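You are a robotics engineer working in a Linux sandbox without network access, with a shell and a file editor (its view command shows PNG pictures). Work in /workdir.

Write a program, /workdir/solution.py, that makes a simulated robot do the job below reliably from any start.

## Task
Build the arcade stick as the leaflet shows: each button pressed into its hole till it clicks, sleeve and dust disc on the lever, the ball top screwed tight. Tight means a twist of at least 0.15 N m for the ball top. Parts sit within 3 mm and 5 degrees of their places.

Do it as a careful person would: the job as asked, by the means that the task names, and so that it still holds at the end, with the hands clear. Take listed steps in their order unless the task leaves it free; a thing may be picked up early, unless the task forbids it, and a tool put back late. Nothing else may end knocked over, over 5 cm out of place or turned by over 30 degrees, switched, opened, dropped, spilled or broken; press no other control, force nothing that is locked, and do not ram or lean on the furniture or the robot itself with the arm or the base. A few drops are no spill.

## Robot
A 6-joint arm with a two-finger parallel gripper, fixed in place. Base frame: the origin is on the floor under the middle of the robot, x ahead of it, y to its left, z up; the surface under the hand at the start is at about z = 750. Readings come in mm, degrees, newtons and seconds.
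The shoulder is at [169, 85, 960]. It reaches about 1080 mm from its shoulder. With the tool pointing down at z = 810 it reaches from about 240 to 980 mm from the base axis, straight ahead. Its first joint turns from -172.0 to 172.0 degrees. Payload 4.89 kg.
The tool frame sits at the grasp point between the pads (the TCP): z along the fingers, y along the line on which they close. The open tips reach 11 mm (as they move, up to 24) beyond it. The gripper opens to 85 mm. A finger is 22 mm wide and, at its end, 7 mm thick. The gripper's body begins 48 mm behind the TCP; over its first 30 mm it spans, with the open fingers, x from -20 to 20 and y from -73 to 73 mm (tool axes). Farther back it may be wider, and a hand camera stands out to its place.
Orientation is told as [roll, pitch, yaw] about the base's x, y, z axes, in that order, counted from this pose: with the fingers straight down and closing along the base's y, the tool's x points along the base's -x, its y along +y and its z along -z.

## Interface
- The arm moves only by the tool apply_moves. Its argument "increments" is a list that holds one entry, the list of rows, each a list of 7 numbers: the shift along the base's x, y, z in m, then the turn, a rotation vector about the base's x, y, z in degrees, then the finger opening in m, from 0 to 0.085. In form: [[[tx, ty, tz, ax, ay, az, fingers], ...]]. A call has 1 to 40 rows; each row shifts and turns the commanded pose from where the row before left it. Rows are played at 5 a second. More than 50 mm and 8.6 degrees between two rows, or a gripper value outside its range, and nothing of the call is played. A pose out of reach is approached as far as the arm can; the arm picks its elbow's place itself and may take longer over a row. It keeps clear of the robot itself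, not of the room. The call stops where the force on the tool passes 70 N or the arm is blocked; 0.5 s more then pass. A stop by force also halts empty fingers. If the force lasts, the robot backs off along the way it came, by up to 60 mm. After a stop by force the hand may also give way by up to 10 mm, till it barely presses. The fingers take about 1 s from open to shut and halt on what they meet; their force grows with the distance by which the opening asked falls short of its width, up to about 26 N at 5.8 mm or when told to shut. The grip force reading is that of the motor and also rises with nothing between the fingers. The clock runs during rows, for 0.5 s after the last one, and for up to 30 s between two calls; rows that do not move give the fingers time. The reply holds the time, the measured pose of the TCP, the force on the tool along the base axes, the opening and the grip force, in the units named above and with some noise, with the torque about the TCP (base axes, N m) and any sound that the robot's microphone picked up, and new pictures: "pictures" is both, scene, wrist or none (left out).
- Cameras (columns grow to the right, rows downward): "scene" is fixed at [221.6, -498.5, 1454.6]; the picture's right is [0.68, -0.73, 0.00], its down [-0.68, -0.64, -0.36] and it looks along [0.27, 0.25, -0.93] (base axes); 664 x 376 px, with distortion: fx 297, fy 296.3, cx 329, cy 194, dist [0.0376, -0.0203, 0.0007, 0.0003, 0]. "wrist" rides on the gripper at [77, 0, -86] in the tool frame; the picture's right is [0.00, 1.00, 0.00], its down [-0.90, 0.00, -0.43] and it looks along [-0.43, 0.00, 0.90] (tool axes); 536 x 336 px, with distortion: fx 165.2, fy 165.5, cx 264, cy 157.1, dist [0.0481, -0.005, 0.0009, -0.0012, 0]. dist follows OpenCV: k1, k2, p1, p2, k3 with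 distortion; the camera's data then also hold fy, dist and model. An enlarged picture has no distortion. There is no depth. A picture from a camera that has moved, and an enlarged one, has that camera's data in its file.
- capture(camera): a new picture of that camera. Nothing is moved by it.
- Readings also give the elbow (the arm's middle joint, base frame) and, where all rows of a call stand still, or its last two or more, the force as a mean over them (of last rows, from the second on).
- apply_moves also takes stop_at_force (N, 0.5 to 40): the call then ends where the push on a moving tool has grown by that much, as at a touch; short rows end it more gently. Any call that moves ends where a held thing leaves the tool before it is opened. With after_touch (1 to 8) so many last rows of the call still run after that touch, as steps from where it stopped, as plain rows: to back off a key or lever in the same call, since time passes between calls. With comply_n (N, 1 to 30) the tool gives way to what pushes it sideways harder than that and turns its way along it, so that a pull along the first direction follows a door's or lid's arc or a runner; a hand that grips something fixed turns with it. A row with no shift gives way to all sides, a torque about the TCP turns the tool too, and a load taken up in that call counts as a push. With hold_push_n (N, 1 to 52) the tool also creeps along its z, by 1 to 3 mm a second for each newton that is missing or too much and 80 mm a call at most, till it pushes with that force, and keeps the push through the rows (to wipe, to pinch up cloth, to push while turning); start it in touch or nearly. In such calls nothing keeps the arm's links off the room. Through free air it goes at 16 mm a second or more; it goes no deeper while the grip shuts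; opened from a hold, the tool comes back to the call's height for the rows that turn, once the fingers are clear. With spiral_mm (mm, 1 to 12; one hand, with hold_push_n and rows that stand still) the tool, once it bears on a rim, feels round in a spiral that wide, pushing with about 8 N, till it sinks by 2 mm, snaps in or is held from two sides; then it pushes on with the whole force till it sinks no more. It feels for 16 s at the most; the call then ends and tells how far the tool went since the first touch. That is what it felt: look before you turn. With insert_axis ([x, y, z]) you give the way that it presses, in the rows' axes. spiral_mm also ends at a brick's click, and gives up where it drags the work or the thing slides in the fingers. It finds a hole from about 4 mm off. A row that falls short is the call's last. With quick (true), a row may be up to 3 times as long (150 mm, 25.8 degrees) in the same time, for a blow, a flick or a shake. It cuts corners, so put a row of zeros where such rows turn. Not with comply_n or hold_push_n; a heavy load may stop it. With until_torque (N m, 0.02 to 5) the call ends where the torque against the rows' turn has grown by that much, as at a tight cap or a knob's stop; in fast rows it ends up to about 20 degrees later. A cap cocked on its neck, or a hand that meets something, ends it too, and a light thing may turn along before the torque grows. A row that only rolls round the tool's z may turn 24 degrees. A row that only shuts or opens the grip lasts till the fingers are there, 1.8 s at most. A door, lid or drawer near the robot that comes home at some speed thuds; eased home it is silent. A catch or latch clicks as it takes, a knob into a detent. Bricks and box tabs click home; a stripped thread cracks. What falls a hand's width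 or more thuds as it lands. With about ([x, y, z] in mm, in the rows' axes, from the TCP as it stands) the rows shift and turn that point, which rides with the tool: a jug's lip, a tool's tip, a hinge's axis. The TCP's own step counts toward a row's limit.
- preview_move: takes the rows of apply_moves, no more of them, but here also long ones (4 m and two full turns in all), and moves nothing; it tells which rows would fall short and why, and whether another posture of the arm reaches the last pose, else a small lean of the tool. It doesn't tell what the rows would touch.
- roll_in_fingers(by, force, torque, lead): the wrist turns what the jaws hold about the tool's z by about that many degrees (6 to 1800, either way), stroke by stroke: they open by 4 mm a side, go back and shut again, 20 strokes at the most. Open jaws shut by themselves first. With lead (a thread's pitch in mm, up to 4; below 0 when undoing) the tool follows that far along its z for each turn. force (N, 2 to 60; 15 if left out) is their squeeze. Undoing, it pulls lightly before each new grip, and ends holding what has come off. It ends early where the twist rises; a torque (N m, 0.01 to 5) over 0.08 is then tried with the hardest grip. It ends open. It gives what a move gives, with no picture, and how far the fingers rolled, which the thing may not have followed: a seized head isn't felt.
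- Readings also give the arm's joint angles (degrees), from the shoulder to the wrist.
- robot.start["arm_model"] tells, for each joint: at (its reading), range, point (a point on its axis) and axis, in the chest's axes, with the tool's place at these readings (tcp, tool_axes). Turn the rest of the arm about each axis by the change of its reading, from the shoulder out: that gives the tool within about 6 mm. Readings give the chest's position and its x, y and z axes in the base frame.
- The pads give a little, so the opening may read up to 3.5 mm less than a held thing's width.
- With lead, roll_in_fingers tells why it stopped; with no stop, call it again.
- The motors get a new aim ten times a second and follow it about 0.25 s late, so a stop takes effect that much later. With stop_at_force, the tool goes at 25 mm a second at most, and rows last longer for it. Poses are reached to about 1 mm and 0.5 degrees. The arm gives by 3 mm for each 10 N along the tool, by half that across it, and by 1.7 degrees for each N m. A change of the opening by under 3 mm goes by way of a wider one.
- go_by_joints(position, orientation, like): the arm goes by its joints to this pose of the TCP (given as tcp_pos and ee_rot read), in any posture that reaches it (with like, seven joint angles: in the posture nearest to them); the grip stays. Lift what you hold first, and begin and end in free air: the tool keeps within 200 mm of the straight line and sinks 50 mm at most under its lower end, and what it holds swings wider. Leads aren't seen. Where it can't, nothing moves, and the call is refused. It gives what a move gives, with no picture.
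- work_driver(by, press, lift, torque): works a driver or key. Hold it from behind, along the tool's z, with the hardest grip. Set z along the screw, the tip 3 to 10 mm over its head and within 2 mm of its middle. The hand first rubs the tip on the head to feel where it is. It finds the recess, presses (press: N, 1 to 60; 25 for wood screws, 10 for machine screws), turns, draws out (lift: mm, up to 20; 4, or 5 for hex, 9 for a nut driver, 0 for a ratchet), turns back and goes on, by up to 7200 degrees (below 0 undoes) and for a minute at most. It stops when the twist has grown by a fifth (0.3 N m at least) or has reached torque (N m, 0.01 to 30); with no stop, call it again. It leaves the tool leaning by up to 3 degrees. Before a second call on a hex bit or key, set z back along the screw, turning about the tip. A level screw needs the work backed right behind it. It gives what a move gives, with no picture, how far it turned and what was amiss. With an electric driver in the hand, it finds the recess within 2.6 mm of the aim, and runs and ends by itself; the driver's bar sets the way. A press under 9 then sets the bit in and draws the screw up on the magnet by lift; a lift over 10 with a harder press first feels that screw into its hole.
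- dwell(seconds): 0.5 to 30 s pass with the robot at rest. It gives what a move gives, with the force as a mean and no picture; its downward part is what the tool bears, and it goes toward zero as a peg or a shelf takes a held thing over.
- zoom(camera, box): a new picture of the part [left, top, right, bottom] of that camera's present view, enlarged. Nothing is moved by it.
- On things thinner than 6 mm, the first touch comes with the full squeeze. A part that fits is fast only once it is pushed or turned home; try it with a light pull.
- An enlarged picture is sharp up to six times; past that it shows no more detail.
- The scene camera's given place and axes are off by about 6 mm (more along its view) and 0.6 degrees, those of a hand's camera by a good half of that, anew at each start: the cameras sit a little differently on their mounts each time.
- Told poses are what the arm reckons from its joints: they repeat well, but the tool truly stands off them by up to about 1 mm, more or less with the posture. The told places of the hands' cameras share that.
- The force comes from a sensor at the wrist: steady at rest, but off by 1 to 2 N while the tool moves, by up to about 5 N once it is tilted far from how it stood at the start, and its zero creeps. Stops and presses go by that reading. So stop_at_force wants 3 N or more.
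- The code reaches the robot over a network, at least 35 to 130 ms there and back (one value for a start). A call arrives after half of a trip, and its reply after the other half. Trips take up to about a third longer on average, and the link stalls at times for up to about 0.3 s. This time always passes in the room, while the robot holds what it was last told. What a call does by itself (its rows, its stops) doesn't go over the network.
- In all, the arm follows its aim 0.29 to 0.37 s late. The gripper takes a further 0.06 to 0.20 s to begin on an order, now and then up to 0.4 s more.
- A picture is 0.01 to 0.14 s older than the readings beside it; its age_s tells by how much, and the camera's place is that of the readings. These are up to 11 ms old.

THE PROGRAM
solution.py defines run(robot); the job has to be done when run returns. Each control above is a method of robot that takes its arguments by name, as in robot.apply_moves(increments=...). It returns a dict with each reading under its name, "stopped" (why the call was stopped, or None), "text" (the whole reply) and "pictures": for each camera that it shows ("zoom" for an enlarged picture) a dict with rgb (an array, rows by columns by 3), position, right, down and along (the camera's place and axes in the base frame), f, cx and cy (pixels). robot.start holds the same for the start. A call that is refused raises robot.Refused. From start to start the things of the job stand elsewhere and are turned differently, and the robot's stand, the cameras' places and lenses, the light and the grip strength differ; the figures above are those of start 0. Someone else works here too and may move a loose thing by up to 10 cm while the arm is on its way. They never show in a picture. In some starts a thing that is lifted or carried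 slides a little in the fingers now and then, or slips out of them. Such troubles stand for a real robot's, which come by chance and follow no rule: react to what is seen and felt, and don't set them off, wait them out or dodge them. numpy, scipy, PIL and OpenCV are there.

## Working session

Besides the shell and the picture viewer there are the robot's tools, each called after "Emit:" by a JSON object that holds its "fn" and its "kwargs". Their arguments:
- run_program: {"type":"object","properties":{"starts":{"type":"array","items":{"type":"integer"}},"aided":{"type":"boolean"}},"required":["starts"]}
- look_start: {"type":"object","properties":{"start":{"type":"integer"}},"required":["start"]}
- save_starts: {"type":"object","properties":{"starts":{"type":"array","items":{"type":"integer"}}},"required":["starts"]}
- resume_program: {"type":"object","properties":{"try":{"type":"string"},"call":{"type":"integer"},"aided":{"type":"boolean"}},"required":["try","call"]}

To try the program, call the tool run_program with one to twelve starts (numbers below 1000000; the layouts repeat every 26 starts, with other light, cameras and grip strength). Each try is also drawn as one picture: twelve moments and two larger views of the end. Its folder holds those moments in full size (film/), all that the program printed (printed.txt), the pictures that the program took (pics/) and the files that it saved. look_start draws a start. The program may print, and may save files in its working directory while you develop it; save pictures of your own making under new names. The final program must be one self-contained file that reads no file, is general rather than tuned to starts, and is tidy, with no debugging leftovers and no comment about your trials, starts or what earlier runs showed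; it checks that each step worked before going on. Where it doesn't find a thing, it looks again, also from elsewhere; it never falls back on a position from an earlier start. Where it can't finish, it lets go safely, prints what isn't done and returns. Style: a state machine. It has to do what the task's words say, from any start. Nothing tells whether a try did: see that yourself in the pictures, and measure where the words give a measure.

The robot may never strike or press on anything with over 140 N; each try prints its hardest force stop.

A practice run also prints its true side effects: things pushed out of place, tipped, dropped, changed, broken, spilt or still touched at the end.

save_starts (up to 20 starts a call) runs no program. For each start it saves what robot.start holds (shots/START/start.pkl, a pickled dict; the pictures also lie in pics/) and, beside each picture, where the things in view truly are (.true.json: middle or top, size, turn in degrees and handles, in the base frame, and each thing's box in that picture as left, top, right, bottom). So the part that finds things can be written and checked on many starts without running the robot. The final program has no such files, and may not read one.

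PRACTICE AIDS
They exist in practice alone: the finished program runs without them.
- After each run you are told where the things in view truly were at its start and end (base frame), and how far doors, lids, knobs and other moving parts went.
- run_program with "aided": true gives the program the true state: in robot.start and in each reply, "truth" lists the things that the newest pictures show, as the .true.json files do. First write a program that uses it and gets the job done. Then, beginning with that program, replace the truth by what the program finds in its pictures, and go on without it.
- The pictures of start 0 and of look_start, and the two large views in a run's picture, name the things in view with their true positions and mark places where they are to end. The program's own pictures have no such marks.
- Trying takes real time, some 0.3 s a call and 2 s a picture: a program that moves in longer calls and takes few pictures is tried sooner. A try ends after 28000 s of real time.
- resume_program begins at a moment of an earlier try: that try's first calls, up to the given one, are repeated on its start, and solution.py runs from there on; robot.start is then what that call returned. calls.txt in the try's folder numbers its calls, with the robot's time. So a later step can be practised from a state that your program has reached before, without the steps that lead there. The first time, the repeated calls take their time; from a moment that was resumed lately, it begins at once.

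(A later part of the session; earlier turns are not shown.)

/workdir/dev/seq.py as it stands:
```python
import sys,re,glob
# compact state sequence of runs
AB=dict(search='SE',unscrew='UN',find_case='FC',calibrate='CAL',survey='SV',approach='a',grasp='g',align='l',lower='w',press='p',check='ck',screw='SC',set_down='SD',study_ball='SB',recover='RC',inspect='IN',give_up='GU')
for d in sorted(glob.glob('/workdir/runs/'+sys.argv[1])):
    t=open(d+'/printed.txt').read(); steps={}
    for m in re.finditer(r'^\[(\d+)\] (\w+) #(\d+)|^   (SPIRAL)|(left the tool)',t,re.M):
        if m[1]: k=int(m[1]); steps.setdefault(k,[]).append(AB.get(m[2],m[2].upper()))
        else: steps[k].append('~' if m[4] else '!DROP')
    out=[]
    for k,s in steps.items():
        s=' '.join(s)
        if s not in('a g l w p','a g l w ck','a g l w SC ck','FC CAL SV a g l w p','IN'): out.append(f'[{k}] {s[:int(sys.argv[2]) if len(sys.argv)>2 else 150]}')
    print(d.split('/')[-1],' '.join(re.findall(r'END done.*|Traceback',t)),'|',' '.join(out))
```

Emit:
{"fn": "run_program", "kwargs": {"starts": [31,32,33,34]}}

```text
start 31: the program ran to its end; ended at 1639 s after 715 calls; force stops 0; side effects: none; picture: runs/014_start31/film.png
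truly, at the start (base frame, mm): arcade stick case middle [534.0, 320.0, 792.0], turned -169.0 degrees; lever sleeve middle [603.0, 508.0, 762.0], turned -164.0 degrees; dust disc middle [832.0, 263.0, 764.0], turned -83.0 degrees; blue arcade button middle [760.0, 318.0, 766.0], turned -95.0 degrees; red arcade button middle [849.0, 621.0, 766.0], turned -1.0 degrees; yellow arcade button middle [824.0, 566.0, 766.0], turned 3.0 degrees; green arcade button middle [768.0, 661.0, 766.0], turned 16.0 degrees; red arcade button middle [763.0, 253.0, 766.0], turned 41.0 degrees; yellow arcade button middle [742.0, 393.0, 766.0], turned -15.0 degrees; green arcade button middle [721.0, 455.0, 766.0], turned -85.0 degrees; blue arcade button middle [803.0, 497.0, 766.0], turned -179.0 degrees; small white button middle [798.0, 373.0, 764.0], turned -91.0 degrees; small white button middle [646.0, 494.0, 764.0], turned -27.0 degrees; ball top middle [839.0, 206.0, 772.0], turned -83.0 degrees; thumb nut middle [575.0, 179.0, 756.0], turned -90.0 degrees; thumb nut middle [575.0, 129.0, 756.0], turned -90.0 degrees
truly, at the end (base frame, mm): arcade stick case middle [534.0, 320.0, 792.0], turned -169.0 degrees; lever sleeve middle [607.0, 338.0, 812.0], turned -173.0 degrees; dust disc middle [775.0, 311.0, 751.0], turned -85.0 degrees; blue arcade button middle [551.0, 313.0, 792.0], turned -98.0 degrees; red arcade button middle [518.0, 295.0, 792.0], turned 20.0 degrees; yellow arcade button middle [511.0, 332.0, 792.0], turned -43.0 degrees; green arcade button middle [476.0, 325.0, 792.0], turned 162.0 degrees; red arcade button middle [544.0, 351.0, 792.0], turned 168.0 degrees; yellow arcade button middle [483.0, 288.0, 792.0], turned 35.0 degrees; green arcade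 button middle [446.0, 288.0, 792.0], turned -88.0 degrees; blue arcade button middle [439.0, 325.0, 792.0], turned -128.0 degrees; small white button middle [490.0, 250.0, 793.0], turned -94.0 degrees; small white button middle [525.0, 257.0, 793.0], turned -28.0 degrees; ball top middle [839.0, 206.0, 772.0], turned -83.0 degrees; lever parts holder middle [833.0, 252.0, 757.0], turned -83.0 degrees; round cell middle [734.0, 171.0, 764.0], turned 90.0 degrees

start 32: the program ran to its end; ended at 2199 s after 743 calls; force stops 0; side effects: none; picture: runs/014_start32/film.png
truly, at the start (base frame, mm): arcade stick case middle [433.0, 527.0, 792.0], turned -44.0 degrees; lever sleeve middle [624.0, 652.0, 762.0], turned -84.0 degrees; dust disc middle [644.0, 589.0, 764.0], turned -45.0 degrees; blue arcade button middle [587.0, 558.0, 766.0], turned -139.0 degrees; red arcade button middle [261.0, 691.0, 766.0], turned -3.0 degrees; yellow arcade button middle [373.0, 712.0, 766.0], turned -172.0 degrees; green arcade button middle [441.0, 795.0, 766.0], turned 62.0 degrees; red arcade button middle [513.0, 661.0, 766.0], turned -177.0 degrees; yellow arcade button middle [585.0, 678.0, 766.0], turned -21.0 degrees; green arcade button middle [314.0, 641.0, 766.0], turned -112.0 degrees; blue arcade button middle [454.0, 706.0, 766.0], turned -157.0 degrees; small white button middle [519.0, 739.0, 764.0], turned 20.0 degrees; small white button middle [341.0, 779.0, 764.0], turned -124.0 degrees; ball top middle [669.0, 502.0, 767.0], turned 43.0 degrees; thumb nut middle [563.0, 321.0, 756.0], turned -45.0 degrees; thumb nut middle [528.0, 356.0, 756.0], turned -45.0 degrees
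truly, at the end (base frame, mm): arcade stick case middle [433.0, 527.0, 792.0], turned -44.0 degrees; lever sleeve middle [624.0, 652.0, 762.0], turned -84.0 degrees; blue arcade button middle [587.0, 558.0, 766.0], turned -139.0 degrees; red arcade button middle [261.0, 691.0, 766.0], turned -3.0 degrees; yellow arcade button middle [366.0, 704.0, 766.0], turned -173.0 degrees; green arcade button middle [441.0, 795.0, 766.0], turned 62.0 degrees; red arcade button middle [513.0, 661.0, 766.0], turned -177.0 degrees; yellow arcade button middle [585.0, 678.0, 766.0], turned -21.0 degrees; green arcade button middle [314.0, 641.0, 766.0], turned -112.0 degrees; blue arcade button middle [456.0, 707.0, 766.0], turned -159.0 degrees; small white button middle [489.0, 557.0, 793.0], turned 20.0 degrees; small white button middle [347.0, 828.0, 763.0], turned 81.0 degrees; thumb nut middle [528.0, 356.0, 756.0], turned -45.0 degrees; thumb nut middle [563.0, 392.0, 756.0], turned -45.0 degrees; round cell middle [619.0, 436.0, 764.0], turned -45.0 degrees; thumb nut middle [563.0, 321.0, 756.0], turned -45.0 degrees

start 33: the program ran to its end; ended at 2897 s after 934 calls; force stops 0; side effects: none; picture: runs/014_start33/film.png
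truly, at the start (base frame, mm): arcade stick case middle [452.0, 363.0, 792.0], turned 82.0 degrees; lever sleeve middle [643.0, 372.0, 762.0], turned -42.0 degrees; dust disc middle [738.0, 330.0, 764.0], turned -84.0 degrees; blue arcade button middle [595.0, 433.0, 766.0], turned 85.0 degrees; red arcade button middle [534.0, 537.0, 766.0], turned 53.0 degrees; yellow arcade button middle [719.0, 681.0, 766.0], turned -102.0 degrees; green arcade button middle [662.0, 482.0, 766.0], turned 24.0 degrees; red arcade button middle [702.0, 424.0, 766.0], turned 89.0 degrees; yellow arcade button middle [664.0, 305.0, 766.0], turned 114.0 degrees; green arcade button middle [702.0, 545.0, 766.0], turned 107.0 degrees; blue arcade button middle [513.0, 670.0, 766.0], turned 31.0 degrees; small white button middle [509.0, 595.0, 764.0], turned -151.0 degrees; small white button middle [594.0, 293.0, 764.0], turned -143.0 degrees; ball top middle [743.0, 273.0, 772.0], turned -84.0 degrees
truly, at the end (base frame, mm): arcade stick case middle [452.0, 363.0, 792.0], turned 82.0 degrees; lever sleeve middle [643.0, 372.0, 762.0], turned -42.0 degrees; dust disc middle [738.0, 330.0, 764.0], turned -84.0 degrees; blue arcade button middle [595.0, 433.0, 766.0], turned 85.0 degrees; red arcade button middle [534.0, 537.0, 766.0], turned 53.0 degrees; yellow arcade button middle [719.0, 681.0, 766.0], turned -102.0 degrees; green arcade button middle [662.0, 482.0, 766.0], turned 24.0 degrees; red arcade button middle [702.0, 424.0, 766.0], turned 89.0 degrees; yellow arcade button middle [664.0, 305.0, 766.0], turned 114.0 degrees; green arcade button middle [702.0, 545.0, 766.0], turned 107.0 degrees; blue arcade button middle [513.0, 670.0, 766.0], turned 31.0 degrees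; small white button middle [610.0, 227.0, 763.0], turned 6.0 degrees; small white button middle [395.0, 392.0, 793.0], turned -140.0 degrees; ball top middle [743.0, 273.0, 772.0], turned -84.0 degrees; thumb nut middle [475.0, 179.0, 756.0], turned -90.0 degrees; thumb nut middle [475.0, 129.0, 756.0], turned -90.0 degrees

start 34: the program ran to its end; ended at 1585 s after 665 calls; force stops 0; side effects: none; picture: runs/014_start34/film.png
truly, at the start (base frame, mm): arcade stick case middle [504.0, 396.0, 792.0], turned -83.0 degrees; lever sleeve middle [711.0, 443.0, 762.0], turned -110.0 degrees; dust disc middle [772.0, 311.0, 764.0], turned -90.0 degrees; blue arcade button middle [633.0, 561.0, 766.0], turned -21.0 degrees; red arcade button middle [740.0, 729.0, 766.0], turned -106.0 degrees; yellow arcade button middle [699.0, 559.0, 766.0], turned -6.0 degrees; green arcade button middle [650.0, 455.0, 766.0], turned 21.0 degrees; red arcade button middle [714.0, 353.0, 766.0], turned 98.0 degrees; yellow arcade button middle [634.0, 395.0, 766.0], turned 88.0 degrees; green arcade button middle [777.0, 581.0, 766.0], turned 125.0 degrees; blue arcade button middle [621.0, 657.0, 766.0], turned -23.0 degrees; small white button middle [755.0, 523.0, 764.0], turned -156.0 degrees; small white button middle [576.0, 592.0, 764.0], turned 114.0 degrees; ball top middle [653.0, 330.0, 767.0], turned -145.0 degrees
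truly, at the end (base frame, mm): arcade stick case middle [504.0, 396.0, 792.0], turned -83.0 degrees; dust disc middle [490.0, 471.0, 801.0], turned -75.0 degrees; blue arcade button middle [512.0, 413.0, 792.0], turned 39.0 degrees; red arcade button middle [474.0, 408.0, 792.0], turned -28.0 degrees; yellow arcade button middle [490.0, 374.0, 792.0], turned -8.0 degrees; green arcade button middle [530.0, 307.0, 792.0], turned 22.0 degrees; red arcade button middle [528.0, 379.0, 792.0], turned 38.0 degrees; yellow arcade button middle [533.0, 343.0, 792.0], turned 112.0 degrees; green arcade button middle [495.0, 338.0, 792.0], turned 74.0 degrees; blue arcade button middle [493.0, 302.0, 792.0], turned -31.0 degrees; small white button middle [566.0, 384.0, 793.0], turned -152.0 degrees; small white button middle [570.0, 348.0, 793.0], turned 141.0 degrees; ball top middle [490.0, 471.0, 842.0], turned -178.0 degrees; thumb nut middle [525.0, 229.0, 756.0], turned -90.0 degrees; thumb nut middle [575.0, 229.0, 756.0], turned -90.0 degrees; round cell middle [646.0, 221.0, 764.0], turned -90.0 degrees
```

```bash
cd /workdir && ls && wc -l src/*.py && python3 dev/seq.py '014*'
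```

```text
bak
dev
pics
runs
shots
solution.py
src
start0
   46 src/a_head.py
  193 src/b_arm.py
  103 src/c_view.py
  180 src/d_case.py
  328 src/e_parts.py
  218 src/f_plan.py
  566 src/g_job.py
 1634 total
014_start31 END done 11 calls 715 pics 167 t 1638.5 | [3] a g l !DROP RC ck SE a g l w p [4] a g l !DROP RC ck SE a g l w p [9] a g SD a SE a g SD SE a g SD a g l w p [10] a g l !DROP RC ck SE a g l w ck [11] a g l !DROP RC ck SE a g a g a g a g a g a g a g a g a g a g a g a g a g a GU
014_start32 END done 1 calls 743 pics 502 t 2182.2 | [1] a g l !DROP RC ck SE a a a SE SV a SE SV a SE GU
014_start33 END done 1 calls 934 pics 636 t 2890.6 | [0] FC CAL SV a g l !DROP RC ck SE SV a g l w p [1] a SE a g SD SE SV a SE SV a SE GU
014_start34 END done 13 calls 665 pics 166 t 1584.6 | [6] a g l !DROP RC ck SE a g l w p [10] a g l !DROP RC ck SE a g SD a a g l w ck [11] a g l !DROP RC ck SE a g l w ck [12] a g SD !DROP RC ck SE a g SD SB a g SD SB a g l !DROP RC ck SE a g SD SB a g l w SC ck
```

```bash
cd /workdir && cat src/a_head.py src/b_arm.py
```

```text
"""Builds the arcade stick: buttons, lever sleeve, dust disc and ball top, in the leaflet's order.

Lengths are in mm, angles in degrees, forces in N; places are in the robot's base frame.
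"""
import colorsys
from collections import Counter
from dataclasses import dataclass, replace
from enum import Enum, auto
from functools import cached_property

import cv2
import numpy as np
from scipy.ndimage import gaussian_filter1d, maximum_filter
from scipy.optimize import least_squares
from scipy.spatial import ConvexHull
from scipy.spatial.transform import Rotation

UP = np.array([0.0, 0.0, 1.0])
TABLE_Z = 750.0

# The case, in its own frame: x along it away from the lever, y towards the white buttons.
CASE_HALF = np.array([120.0, 80.0])
CASE_HEIGHT = 50.0
LEVER = np.array([-76.0, -4.0])
SHAFT_HEIGHT = 25.0
LEVER_HEIGHT = 34.0
LEVER_RING = 27.0
STRIPE_Y = -58.0
SEAT = 1.7
BUTTON_TOP = 7.5
BALL_SEAT = 41.2
UPRIGHT = 12.0
GAP = 12.0
TIGHT = 0.25
THREAD_PITCH = 1.0

# The leaflet's steps: which part goes where.
STEPS = [
    ("white", (20, 60)), ("white", (56, 60)),
    ("green", (92, 15)), ("yellow", (56, 22)), ("red", (20, 22)), ("blue", (-16, 10)),
    ("blue", (92, -23)), ("green", (56, -16)), ("yellow", (20, -16)), ("red", (-16, -28)),
    ("sleeve", LEVER), ("disc", LEVER), ("ball", LEVER),
]
HOLES = np.array([place for _, place in STEPS[:10]], float)
HOLE_RADII = np.array([12.0] * 2 + [15.0] * 8)


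# ---------------------------------------------------------------- geometry

def unit(v):
    return v / np.maximum(np.linalg.norm(v, axis=-1, keepdims=True), 1e-9)


def turn(vector):
    """The rotation matrix of a rotation vector in degrees."""
    return Rotation.from_rotvec(vector, degrees=True).as_matrix()


def heading(angle):
    a = np.radians(angle)
    return np.stack([np.cos(a), np.sin(a), np.zeros_like(a)], -1)


def bearing(v):
    return np.degrees(np.arctan2(v[..., 1], v[..., 0]))


def wrap(angle):
    return (angle + 180.0) % 360.0 - 180.0


def angle_between(a, b):
    return np.degrees(np.arccos(np.clip(np.sum(unit(a) * unit(b), -1), -1, 1)))


def swing(a, b):
    """The shortest rotation vector that takes direction a to direction b."""
    return unit(np.cross(a, b)) * angle_between(a, b)


def at_height(point, z):
    return np.array([point[0], point[1], z], float)


def box_points(xs, ys, zs):
    return np.stack(np.meshgrid(xs, ys, zs), -1).reshape(-1, 3)


FINGERS_DOWN = np.diag([-1.0, 1.0, -1.0])


def attitude(yaw, lean=0.0):
    """Tool axes at a yaw, the fingers leaning towards that yaw about their closing line."""
    return turn(UP * yaw) @ turn([0.0, -lean, 0.0]) @ FINGERS_DOWN


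def tilt_and_yaw(axes):
    tilt = swing(-UP, axes[:, 2])
    return tilt, bearing(-(turn(-tilt) @ axes)[:, 0])


# ---------------------------------------------------------------- the arm

def tip_length(opening):
    """How far the finger tips reach beyond the TCP."""
    return float(np.interp(opening, [0, 14, 33, 48, 60, 72, 85], [23.8, 24.2, 23, 21.1, 18.7, 15.4, 10.8]))


class Interrupted(Exception):
    """A move through free air ended early, or what the fingers held has shifted or gone."""


class Arm:
    """Moves the tool along straight lines and keeps the latest readings."""

    STRETCH = 0.978
    ROLL_LIMIT = 170.0

    def __init__(self, robot):
        self.robot = robot
        self.note(robot.start)
        self.opening = min(self.width, 85.0)
        self.clamped = 0.0
        model = robot.start["arm_model"]
        point = np.array(model["point"]) + robot.start["chest position"]
        side = np.array(model["axis"][1])
        flat = point - np.outer((point - point[0]) @ side, side)
        self.shoulder = point[0]
        self.offset = (point[5] - point[0]) @ side
        self.span = np.linalg.norm(flat[3] - flat[1]) + np.linalg.norm(flat[4] - flat[3])
        self.wrist_link = np.linalg.norm(point[6, :2] - point[5, :2])
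        self.hand_length = point[5, 2] - self.position[2]

    def note(self, reply):
        self.reply = reply
        self.position = np.array(reply["tcp_pos"], float)
        self.axes = Rotation.from_euler("xyz", reply["ee_rot"], degrees=True).as_matrix() @ FINGERS_DOWN
        self.width = reply["grip_width"]
        self.stopped = reply["stopped"]
        return reply

    def heard(self, *sounds):
        lines = [line for line in self.reply["text"].splitlines() if line.startswith("heard")]
        return any(sound in line for sound in sounds for line in lines)

    def posture(self, position, axes):
        """For tool poses: the share of its length that the arm is stretched to, and the last joint's angle."""
        x, z = axes[..., 0], axes[..., 2]
        wrist = position - self.hand_length * z - self.shoulder
        distance = np.maximum(np.linalg.norm(wrist[..., :2], axis=-1), self.offset + 1)
        swivel = bearing(wrist) - np.degrees(np.arcsin(self.offset / distance))
        link = unit(np.cross(z, heading(swivel + 90)))
        forearm_end = wrist - self.wrist_link * link
        stretch = np.hypot(np.sum(forearm_end * heading(swivel), -1), forearm_end[..., 2]) / self.span
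        roll = np.degrees(np.arctan2(np.sum(np.cross(x, link) * z, -1), -np.sum(link * x, -1)))
        return stretch, roll

    def reaches(self, position, axes):
        stretch, roll = self.posture(position, axes)
        return (stretch < self.STRETCH) & (stretch > 0.25) & (np.abs(roll) < self.ROLL_LIMIT)

    def outward(self, point):
        """The yaw at which the last joint stands in the middle of its range."""
        wrist = np.asarray(point)[:2] - self.shoulder[:2]
        return bearing(wrist) - np.degrees(np.arcsin(self.offset / max(np.linalg.norm(wrist), 200.0)))

    def _path(self, position, axes, step):
        (tilt0, yaw0), (tilt1, yaw1) = tilt_and_yaw(self.axes), tilt_and_yaw(axes)
        rolled = self.posture(position, axes)[1] - self.posture(self.position, self.axes)[1]
        expected = wrap(self.outward(position) - self.outward(self.position)) - rolled
        yawed = expected + wrap(yaw1 - yaw0 - expected)
        angle = np.hypot(yawed, np.linalg.norm(tilt1 - tilt0))
        count = int(np.ceil(max(np.linalg.norm(position - self.position) / step, angle / 7.0, 1)))
        paces = np.ones(count) if count < 4 else np.r_[0.35, 0.7, np.ones(count - 2), 0.7, 0.35]
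        shares = np.r_[0, np.cumsum(paces)] / paces.sum()
        return [(self.position + s * (position - self.position),
                 turn(tilt0 + s * (tilt1 - tilt0)) @ attitude(yaw0 + s * yawed)) for s in shares]

    def _play(self, rows, **options):
        """Plays rows of a shift and a turn; tells whether they ran to their end."""
        rows = [np.r_[row[:3] / 1000, row[3:], self.opening / 1000].tolist() for row in np.array(rows, float)]
        for first in range(0, len(rows), 40):
            self.note(self.robot.apply_moves(increments=[rows[first:first + 40]], **options))
            if self.width < self.clamped - 2.5:
                self.clamped = 0.0
                raise Interrupted
            if self.stopped:
                return False
        return True

    def go(self, position=None, axes=None, opening=None, step=30.0, rest=0, **options):
        """Goes straight to a pose; tells whether it got there without being stopped."""
        position = self.position if position is None else np.asarray(position, float)
        axes = self.axes if axes is None else axes
        if opening is not None:
            self.opening = float(opening)
        path = self._path(position, axes, step)
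        rows = [np.r_[p1 - p0, Rotation.from_matrix(a1 @ a0.T).as_rotvec(degrees=True)]
                for (p0, a0), (p1, a1) in zip(path, path[1:])]
        return self._play(rows + [np.zeros(6)] * rest, **options)

    def place_of(self, point):
        """Where a point that is given in tool axes is."""
        return self.position + self.axes @ point

    def finger_blocks(self):
        """The fingers as boxes (middle, axes, half sizes); the pads close a little over what they hold."""
        return [(self.place_of([0, side * (self.width / 2 + 4), tip_length(self.width) - 25]), self.axes,
                 np.array([11.0, 5.2, 25.0])) for side in (-1, 1)]

    def centre(self, point, target, tolerance=0.3):
        """Brings a point of the tool right over a target. The hand bobs meanwhile, or its joints would stick."""
        for _ in range(8):
            miss = at_height(target - self.place_of(point), 0)
            if np.linalg.norm(miss) < tolerance:
                break
            self._play([np.r_[miss / 2 + 2 * UP, 0, 0, 0], np.r_[miss / 2 - 2 * UP, 0, 0, 0], np.zeros(6)])

    def feel(self, height, force, step):
        """Goes slowly straight down to a height; tells whether it touched something on the way."""
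        return not self.go(at_height(self.position, height), step=step, stop_at_force=force)

    def spiral(self, width, force):
        """Feels round for the way down that a held part has just missed."""
        self._play(np.zeros((3, 6)), hold_push_n=force, spiral_mm=width, insert_axis=[0, 0, -1])

    def clamp(self):
        """Shuts the fingers, and from now on watches that they stay as wide."""
        self.go(opening=0)
        self.clamped = self.width

    def release(self, opening):
        self.clamped = 0.0
        self.go(opening=opening)

    def roll(self, by, torque):
        """Turns what is between the fingers along its thread."""
        self.note(self.robot.roll_in_fingers(by=by, force=20, torque=torque, lead=np.sign(by) * THREAD_PITCH))
        self.opening, self.clamped = self.width, 0.0
```

```bash
cd /workdir && cat src/c_view.py src/d_case.py
```

```text
# ---------------------------------------------------------------- cameras

class View:
    """A picture and its camera. The mount error is a shift and a turn in the camera's own axes."""

    def __init__(self, picture, mount_error=np.zeros(6), balance=1.0):
        self.rgb = picture["rgb"].astype(np.float32) * balance
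        self.size = np.array(self.rgb.shape[1::-1])
        self.focal = np.array([picture["f"], picture.get("fy", picture["f"])])
        self.middle = np.array([picture["cx"], picture["cy"]])
        self.dist = np.asarray(picture.get("dist", np.zeros(5)), float)
        self.told_place = np.asarray(picture["position"], float)
        self.told_axes = Rotation.from_matrix([picture["right"], picture["down"], picture["along"]]).as_matrix()
        self.correct(mount_error)
        self.blocks = []       # what is known to be in the way: (middle, axes, half sizes)
        self.blur = 1.0

    def correct(self, mount_error):
        self.place = self.told_place + mount_error[:3] @ self.told_axes
        self.axes = turn(mount_error[3:]) @ self.told_axes

    def project(self, points):
        local = (points - self.place) @ self.axes.T
        flat = local[..., :2] / np.maximum(local[..., 2:], 1e-3)
        if self.dist.any():
            r2 = np.minimum(np.sum(flat ** 2, -1, keepdims=True), 5.0)
            flat = flat * (1 + self.dist[0] * r2 + self.dist[1] * r2 ** 2)
        return flat * self.focal + self.middle

    def rays(self, pixels):
        flat = seen = (pixels - self.middle) / self.focal
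        for _ in range(5):
            r2 = np.sum(flat ** 2, -1, keepdims=True)
            flat = seen / (1 + self.dist[0] * r2 + self.dist[1] * r2 ** 2)
        return unit(np.concatenate([flat, np.ones_like(flat[..., :1])], -1) @ self.axes)

    def on_level(self, pixels, z):
        rays = self.rays(pixels)
        return self.place + rays * (z - self.place[2]) / np.minimum(rays[..., 2:], -0.05)

    def shows(self, pixels, margin=2):
        return np.all((pixels >= margin) & (pixels <= self.size - 1 - margin), -1)

    def pixel_size(self, point):
        return float((point - self.place) @ self.axes[2] / self.focal[0])

    def hides(self, points):
        hidden = np.zeros(len(points), bool)
        for middle, axes, half in self.blocks:
            start, way = (points - middle) @ axes, (self.place - points) @ axes + 1e-9
            ends = (np.array([-half, half])[:, None] - start) / way
            hidden |= np.maximum(ends.min(0).max(1), 0) < ends.max(0).min(1)
        return hidden

    @cached_property
    def edge_field(self):
        """The direction of the edges at each pixel as a doubled angle; faint where they are lost in the grain."""
        smooth = cv2.GaussianBlur(np.log(self.rgb + 12), (0, 0), self.blur)
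        dy, dx = np.gradient(smooth, axis=(0, 1))
        xx, yy, xy = (dx * dx).sum(2), (dy * dy).sum(2), (dx * dy).sum(2)
        power = xx + yy + 4 * np.median(xx + yy) + 1e-6
        return (xx - yy) / power, 2 * xy / power


def sample(image, pixels):
    grid = np.clip(pixels, -1e4, 1e4).astype(np.float32)
    return cv2.remap(image, grid[..., 0], grid[..., 1], cv2.INTER_LINEAR, borderMode=cv2.BORDER_REPLICATE)


class Eye:
    """The hand camera."""

    def __init__(self, robot, arm):
        self.robot, self.arm = robot, arm
        self.picture = robot.start["pictures"]["wrist"]
        view = View(self.picture)
        self.place = (view.place - arm.position) @ arm.axes
        self.axes = view.axes @ arm.axes
        self.mount_error = np.zeros(6)
        colours = view.rgb.reshape(-1, 3) + 1
        grey = np.median(colours[colours.min(1) > 0.6 * colours.max(1)], 0)
        self.balance = grey.mean() / grey

    def stand(self, target, axes, distance, off_axis=8.0):
        """Where the TCP has to be for the camera to see the target from a distance, clear of the fingers."""
        sight = np.array([-np.sin(np.radians(off_axis)), 0.0, np.cos(np.radians(off_axis))])
        return target - axes @ (self.place + distance * sight)

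    def look(self, target, height):
        """An enlarged picture round the target that is at least so many mm high."""
        right, down, along = self.axes @ self.arm.axes.T
        place = self.arm.position + self.arm.axes @ self.place
        whole = View(dict(self.picture, position=place, right=right, down=down, along=along), self.mount_error)
        half = whole.size / 2 * np.clip(height / whole.pixel_size(target) / whole.size[1], 1 / 6, 1)
        middle = np.clip(whole.project(target), half, whole.size - half)
        reply = self.robot.zoom(camera="wrist", box=np.r_[middle - half, middle + half].tolist())
        view = View(reply["pictures"]["zoom"], self.mount_error, self.balance)
        view.blur = np.clip(0.45 / max(view.pixel_size(target), 0.1), 1.0, 2.0)
        view.blocks = self.arm.finger_blocks()
        return view



# ---------------------------------------------------------------- edges in pictures

@dataclass
class Edges:
    """Where a picture shows the lines that pass through some model points."""
    pixels: np.ndarray
    normals: np.ndarray
    found: np.ndarray

    def misses(self, view, points):
        return np.sum((view.project(points) - self.pixels) * self.normals, -1)[self.found]


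def find_edges(view, points, across, along, reach, kind):
    """Searches across model lines for a thin dark "line", a "rise" in brightness, or "any" change of colour."""
    pixels = view.project(points)
    tangents = unit(view.project(points + 0.1 * along) - pixels)
    normals = tangents[:, ::-1] * [1, -1]
    normals *= np.sign(np.sum((view.project(points + 0.1 * across) - pixels) * normals, -1, keepdims=True) + 1e-9)
    scale = view.pixel_size(points.mean(0))
    steps = np.arange(-int(2 * reach / scale) - 10, int(2 * reach / scale) + 11) / 2
    lines = pixels[:, None] + steps[:, None] * normals[:, None]
    strips = np.mean([sample(view.rgb, lines + side * tangents[:, None]) for side in (-2, -1, 0, 1, 2)], 0)
    strips = (strips + 12) / (strips.mean(1, keepdims=True) + 12) if kind == "any" else np.log(strips + 12)
    if kind == "line":
        grey = gaussian_filter1d(strips.mean(2), 1.5, axis=1)
        flank = int(np.clip(round(1.6 / scale), 4, 9))
        depth = np.minimum(np.roll(grey, flank, 1), np.roll(grey, -flank, 1)) - grey
        response = np.where(depth > 0.01, gaussian_filter1d(grey, 1.5, axis=1, order=2), 0) * 12
    elif kind == "rise":
        response = gaussian_filter1d(strips.min(2), 2.5, axis=1, order=1) * 2
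    else:
        response = np.linalg.norm(gaussian_filter1d(strips, 2.2, axis=1, order=1), axis=2) * 4
    peaks = (response >= np.roll(response, 1, 1)) & (response >= np.roll(response, -1, 1))
    peaks &= np.abs(steps) <= reach / scale
    nearness = np.exp(-0.7 * (steps * scale / reach) ** 2)
    best = np.argmax(np.where(peaks, np.minimum(response, 0.6) * nearness, -1), 1).clip(1, len(steps) - 2)
    left, top, right = (response[np.arange(len(best)), best + i] for i in (-1, 0, 1))
    shift = steps[best] + 0.25 * np.clip((right - left) / np.maximum(2 * top - left - right, 1e-6), -1, 1)
    hits = pixels + shift[:, None] * normals
    return Edges(hits, normals, peaks.any(1) & (top > 0.035) & view.shows(hits, 4))


def robust_fit(misses, values, tolerance, trust):
    """Finds values that make the misses (mm) small; misses far beyond the tolerance hardly count.

    The values are expected within about 1 of zero. Trust is the weight of all misses together against that.
    """
    steps = np.eye(len(values))
    for _ in range(6):
        miss = misses(values)
        slopes = np.stack([misses(values + 0.001 * step) - miss for step in steps]) / 0.001
        weighted = slopes * trust / max(len(miss), 1) / (1 + (miss / tolerance) ** 2)
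        values = values - np.linalg.solve(weighted @ slopes.T + steps, weighted @ miss + values)
    return values


class Plan:
    """A picture laid flat on a level: a map of it from above."""

    def __init__(self, view, z, middle, half, cell):
        self.cell = cell
        xs, ys = (np.arange(m - h, m + h, cell) for m, h in zip(middle[:2], np.broadcast_to(half, 2)))
        self.points = np.stack([*np.meshgrid(xs, ys), np.full((len(ys), len(xs)), z)], -1)
        pixels = view.project(self.points)
        self.seen = view.shows(pixels) & ((self.points - view.place) @ view.axes[2] > 1)
        blur = np.clip(0.45 * cell / max(view.pixel_size(at_height(middle, z)), 0.01), 0.4, 3.0)
        self.rgb = sample(cv2.GaussianBlur(view.rgb.astype(np.float32), (0, 0), blur), pixels)

    def slopes(self, image, blur):
        smooth = cv2.GaussianBlur(np.log(image + 12), (0, 0), blur)
        seen = self.seen if image.ndim == 2 else self.seen[..., None]
        return [np.gradient(smooth, axis=axis) * seen for axis in (1, 0)]

    def gather(self, fields, offsets, weights):
        """For each place, the mean of the weighted fields at the given offsets from it."""
        cells = np.rint(offsets[:, :2] / self.cell).astype(int)
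        half = np.abs(cells).max()
        total = 0
        for image, weight in zip(fields, weights):
            kernel = np.zeros((2 * half + 1, 2 * half + 1), np.float32)
            np.add.at(kernel, (cells[:, 1] + half, cells[:, 0] + half), weight / len(cells))
            total = total + cv2.filter2D(image.astype(np.float32), -1, kernel, borderType=cv2.BORDER_CONSTANT)
        return total


# ---------------------------------------------------------------- the case

def ring(middle, radius, count, height=0.0):
    """Points of a level circle and their outward directions, side by side."""
    outward = heading(np.arange(count) * 360.0 / count)
    return np.hstack([at_height(middle, height) + radius * outward, outward])


STRIPE = np.array([[x, STRIPE_Y, 0, 0, 1, 0] for x in np.arange(-112.0, 113, 4)])


def case_marks(filled, fine):
    """The panel's marks as (points and directions, kind of edge), with buttons in the first so many holes."""
    holes = list(zip(HOLES, HOLE_RADII))
    lever = ring(LEVER, LEVER_RING, 64)
    empty = [ring(place, radius + 2.5 * fine, 40) for place, radius in holes[filled:]]
    if not fine:
        rims = [ring(place, radius + 1.5, 40, 1.5) for place, radius in holes[2:filled]]
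        return [(lever, "line"), (np.vstack(empty + rims + [STRIPE]), "rise")]
    marks = [(np.vstack(empty + [lever]), "line"), (STRIPE, "rise")]
    tops = [ring(place, radius - 2.6, 30, SEAT + 4.7) for place, radius in holes[:filled]]
    return marks + [(np.vstack(tops), "any")] if tops else marks


def on_case(pose, marks):
    """Takes marks to the base frame. A case's pose is x, y, the panel's z, and yaw."""
    axes = turn(UP * pose[3])
    return pose[:3] + marks[:, :3] @ axes.T, marks[:, 3:] @ axes.T


def case_point(pose, place, height=0.0):
    return pose[:3] + turn(UP * pose[3]) @ at_height(place, height)


def case_block(pose):
    """The case as a box: its middle, axes and half sizes."""
    return case_point(pose, (0, 0), -CASE_HEIGHT / 2), turn(UP * pose[3]), np.r_[CASE_HALF, CASE_HEIGHT / 2 - 0.5]


def search_case(view, z, middle, half, filled):
    """The pose at which the pattern of holes fits a picture best, and how well (0 to 1)."""
    plan = Plan(view, z, middle, half, 2.5)
    dx, dy = plan.slopes(plan.rgb.min(2), 1.0)
    strength = np.hypot(dx, dy) + 0.05
    marks = case_marks(filled, fine=False)[1][0]
    best = (-1.0, None)
    for yaw in np.arange(0.0, 360.0, 3.0):
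        offsets, outward = on_case(np.array([0, 0, 0, yaw]), marks)
        score = plan.gather([dx / strength, dy / strength], offsets, outward.T[:2])
        cell = np.unravel_index(score.argmax(), score.shape)
        if score[cell] > best[0]:
            best = (float(score[cell]), np.r_[plan.points[cell], yaw])
    return best


def case_edges(view, pose, filled, reach):
    sightings = []
    for marks, kind in case_marks(filled, fine=reach < 2):
        points, across = on_case(pose, marks)
        sightings.append((marks, find_edges(view, points, across, np.cross(UP, across), reach, kind)))
    return sightings


def case_misses(view, pose, sightings):
    return np.concatenate([edges.misses(view, on_case(pose, marks)[0]) for marks, edges in sightings])


def fit_case(view, guess, filled, height_play=0.7):
    """Refines the case's pose in a picture. Returns the pose, the marks seen and the share of them that agree."""
    scale, play = view.pixel_size(guess[:3]), np.array([10.0, 10.0, height_play, 5.0])
    values = np.zeros(4)
    for reach in (6.0, 3.0, 1.3, 0.9):
        sightings = case_edges(view, guess + play * values, filled, reach)
        values = robust_fit(lambda v: case_misses(view, guess + play * v, sightings) * scale, values, reach / 6, 1000)
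    pose = guess + play * values
    shown = sum(view.shows(view.project(on_case(pose, marks)[0]), 4).sum() for marks, _ in sightings)
    agreeing = np.sum(np.abs(case_misses(view, pose, sightings)) * scale < max(0.3, 0.5 * scale))
    return pose, sightings, agreeing / max(shown, 80)


def calibrate(shots, pose):
    """The hand camera's mount error and the case's pose that explain all (view, marks seen), and the worst misfit."""
    def misses(values):
        for view, sightings in shots:
            view.correct(values[:6])
            yield case_misses(view, values[6:], sightings) * view.pixel_size(values[6:9])

    def doubts(values):
        return np.r_[values[:6] / [4, 4, 4, 0.5, 0.5, 0.5], (values[8] - TABLE_Z - CASE_HEIGHT) / 2]

    values = least_squares(lambda v: np.concatenate([*misses(v), doubts(v)]), np.r_[np.zeros(6), pose],
                           loss="soft_l1", f_scale=0.5).x
    return values[:6], values[6:], max(np.median(np.abs(miss)) for miss in misses(values))
```

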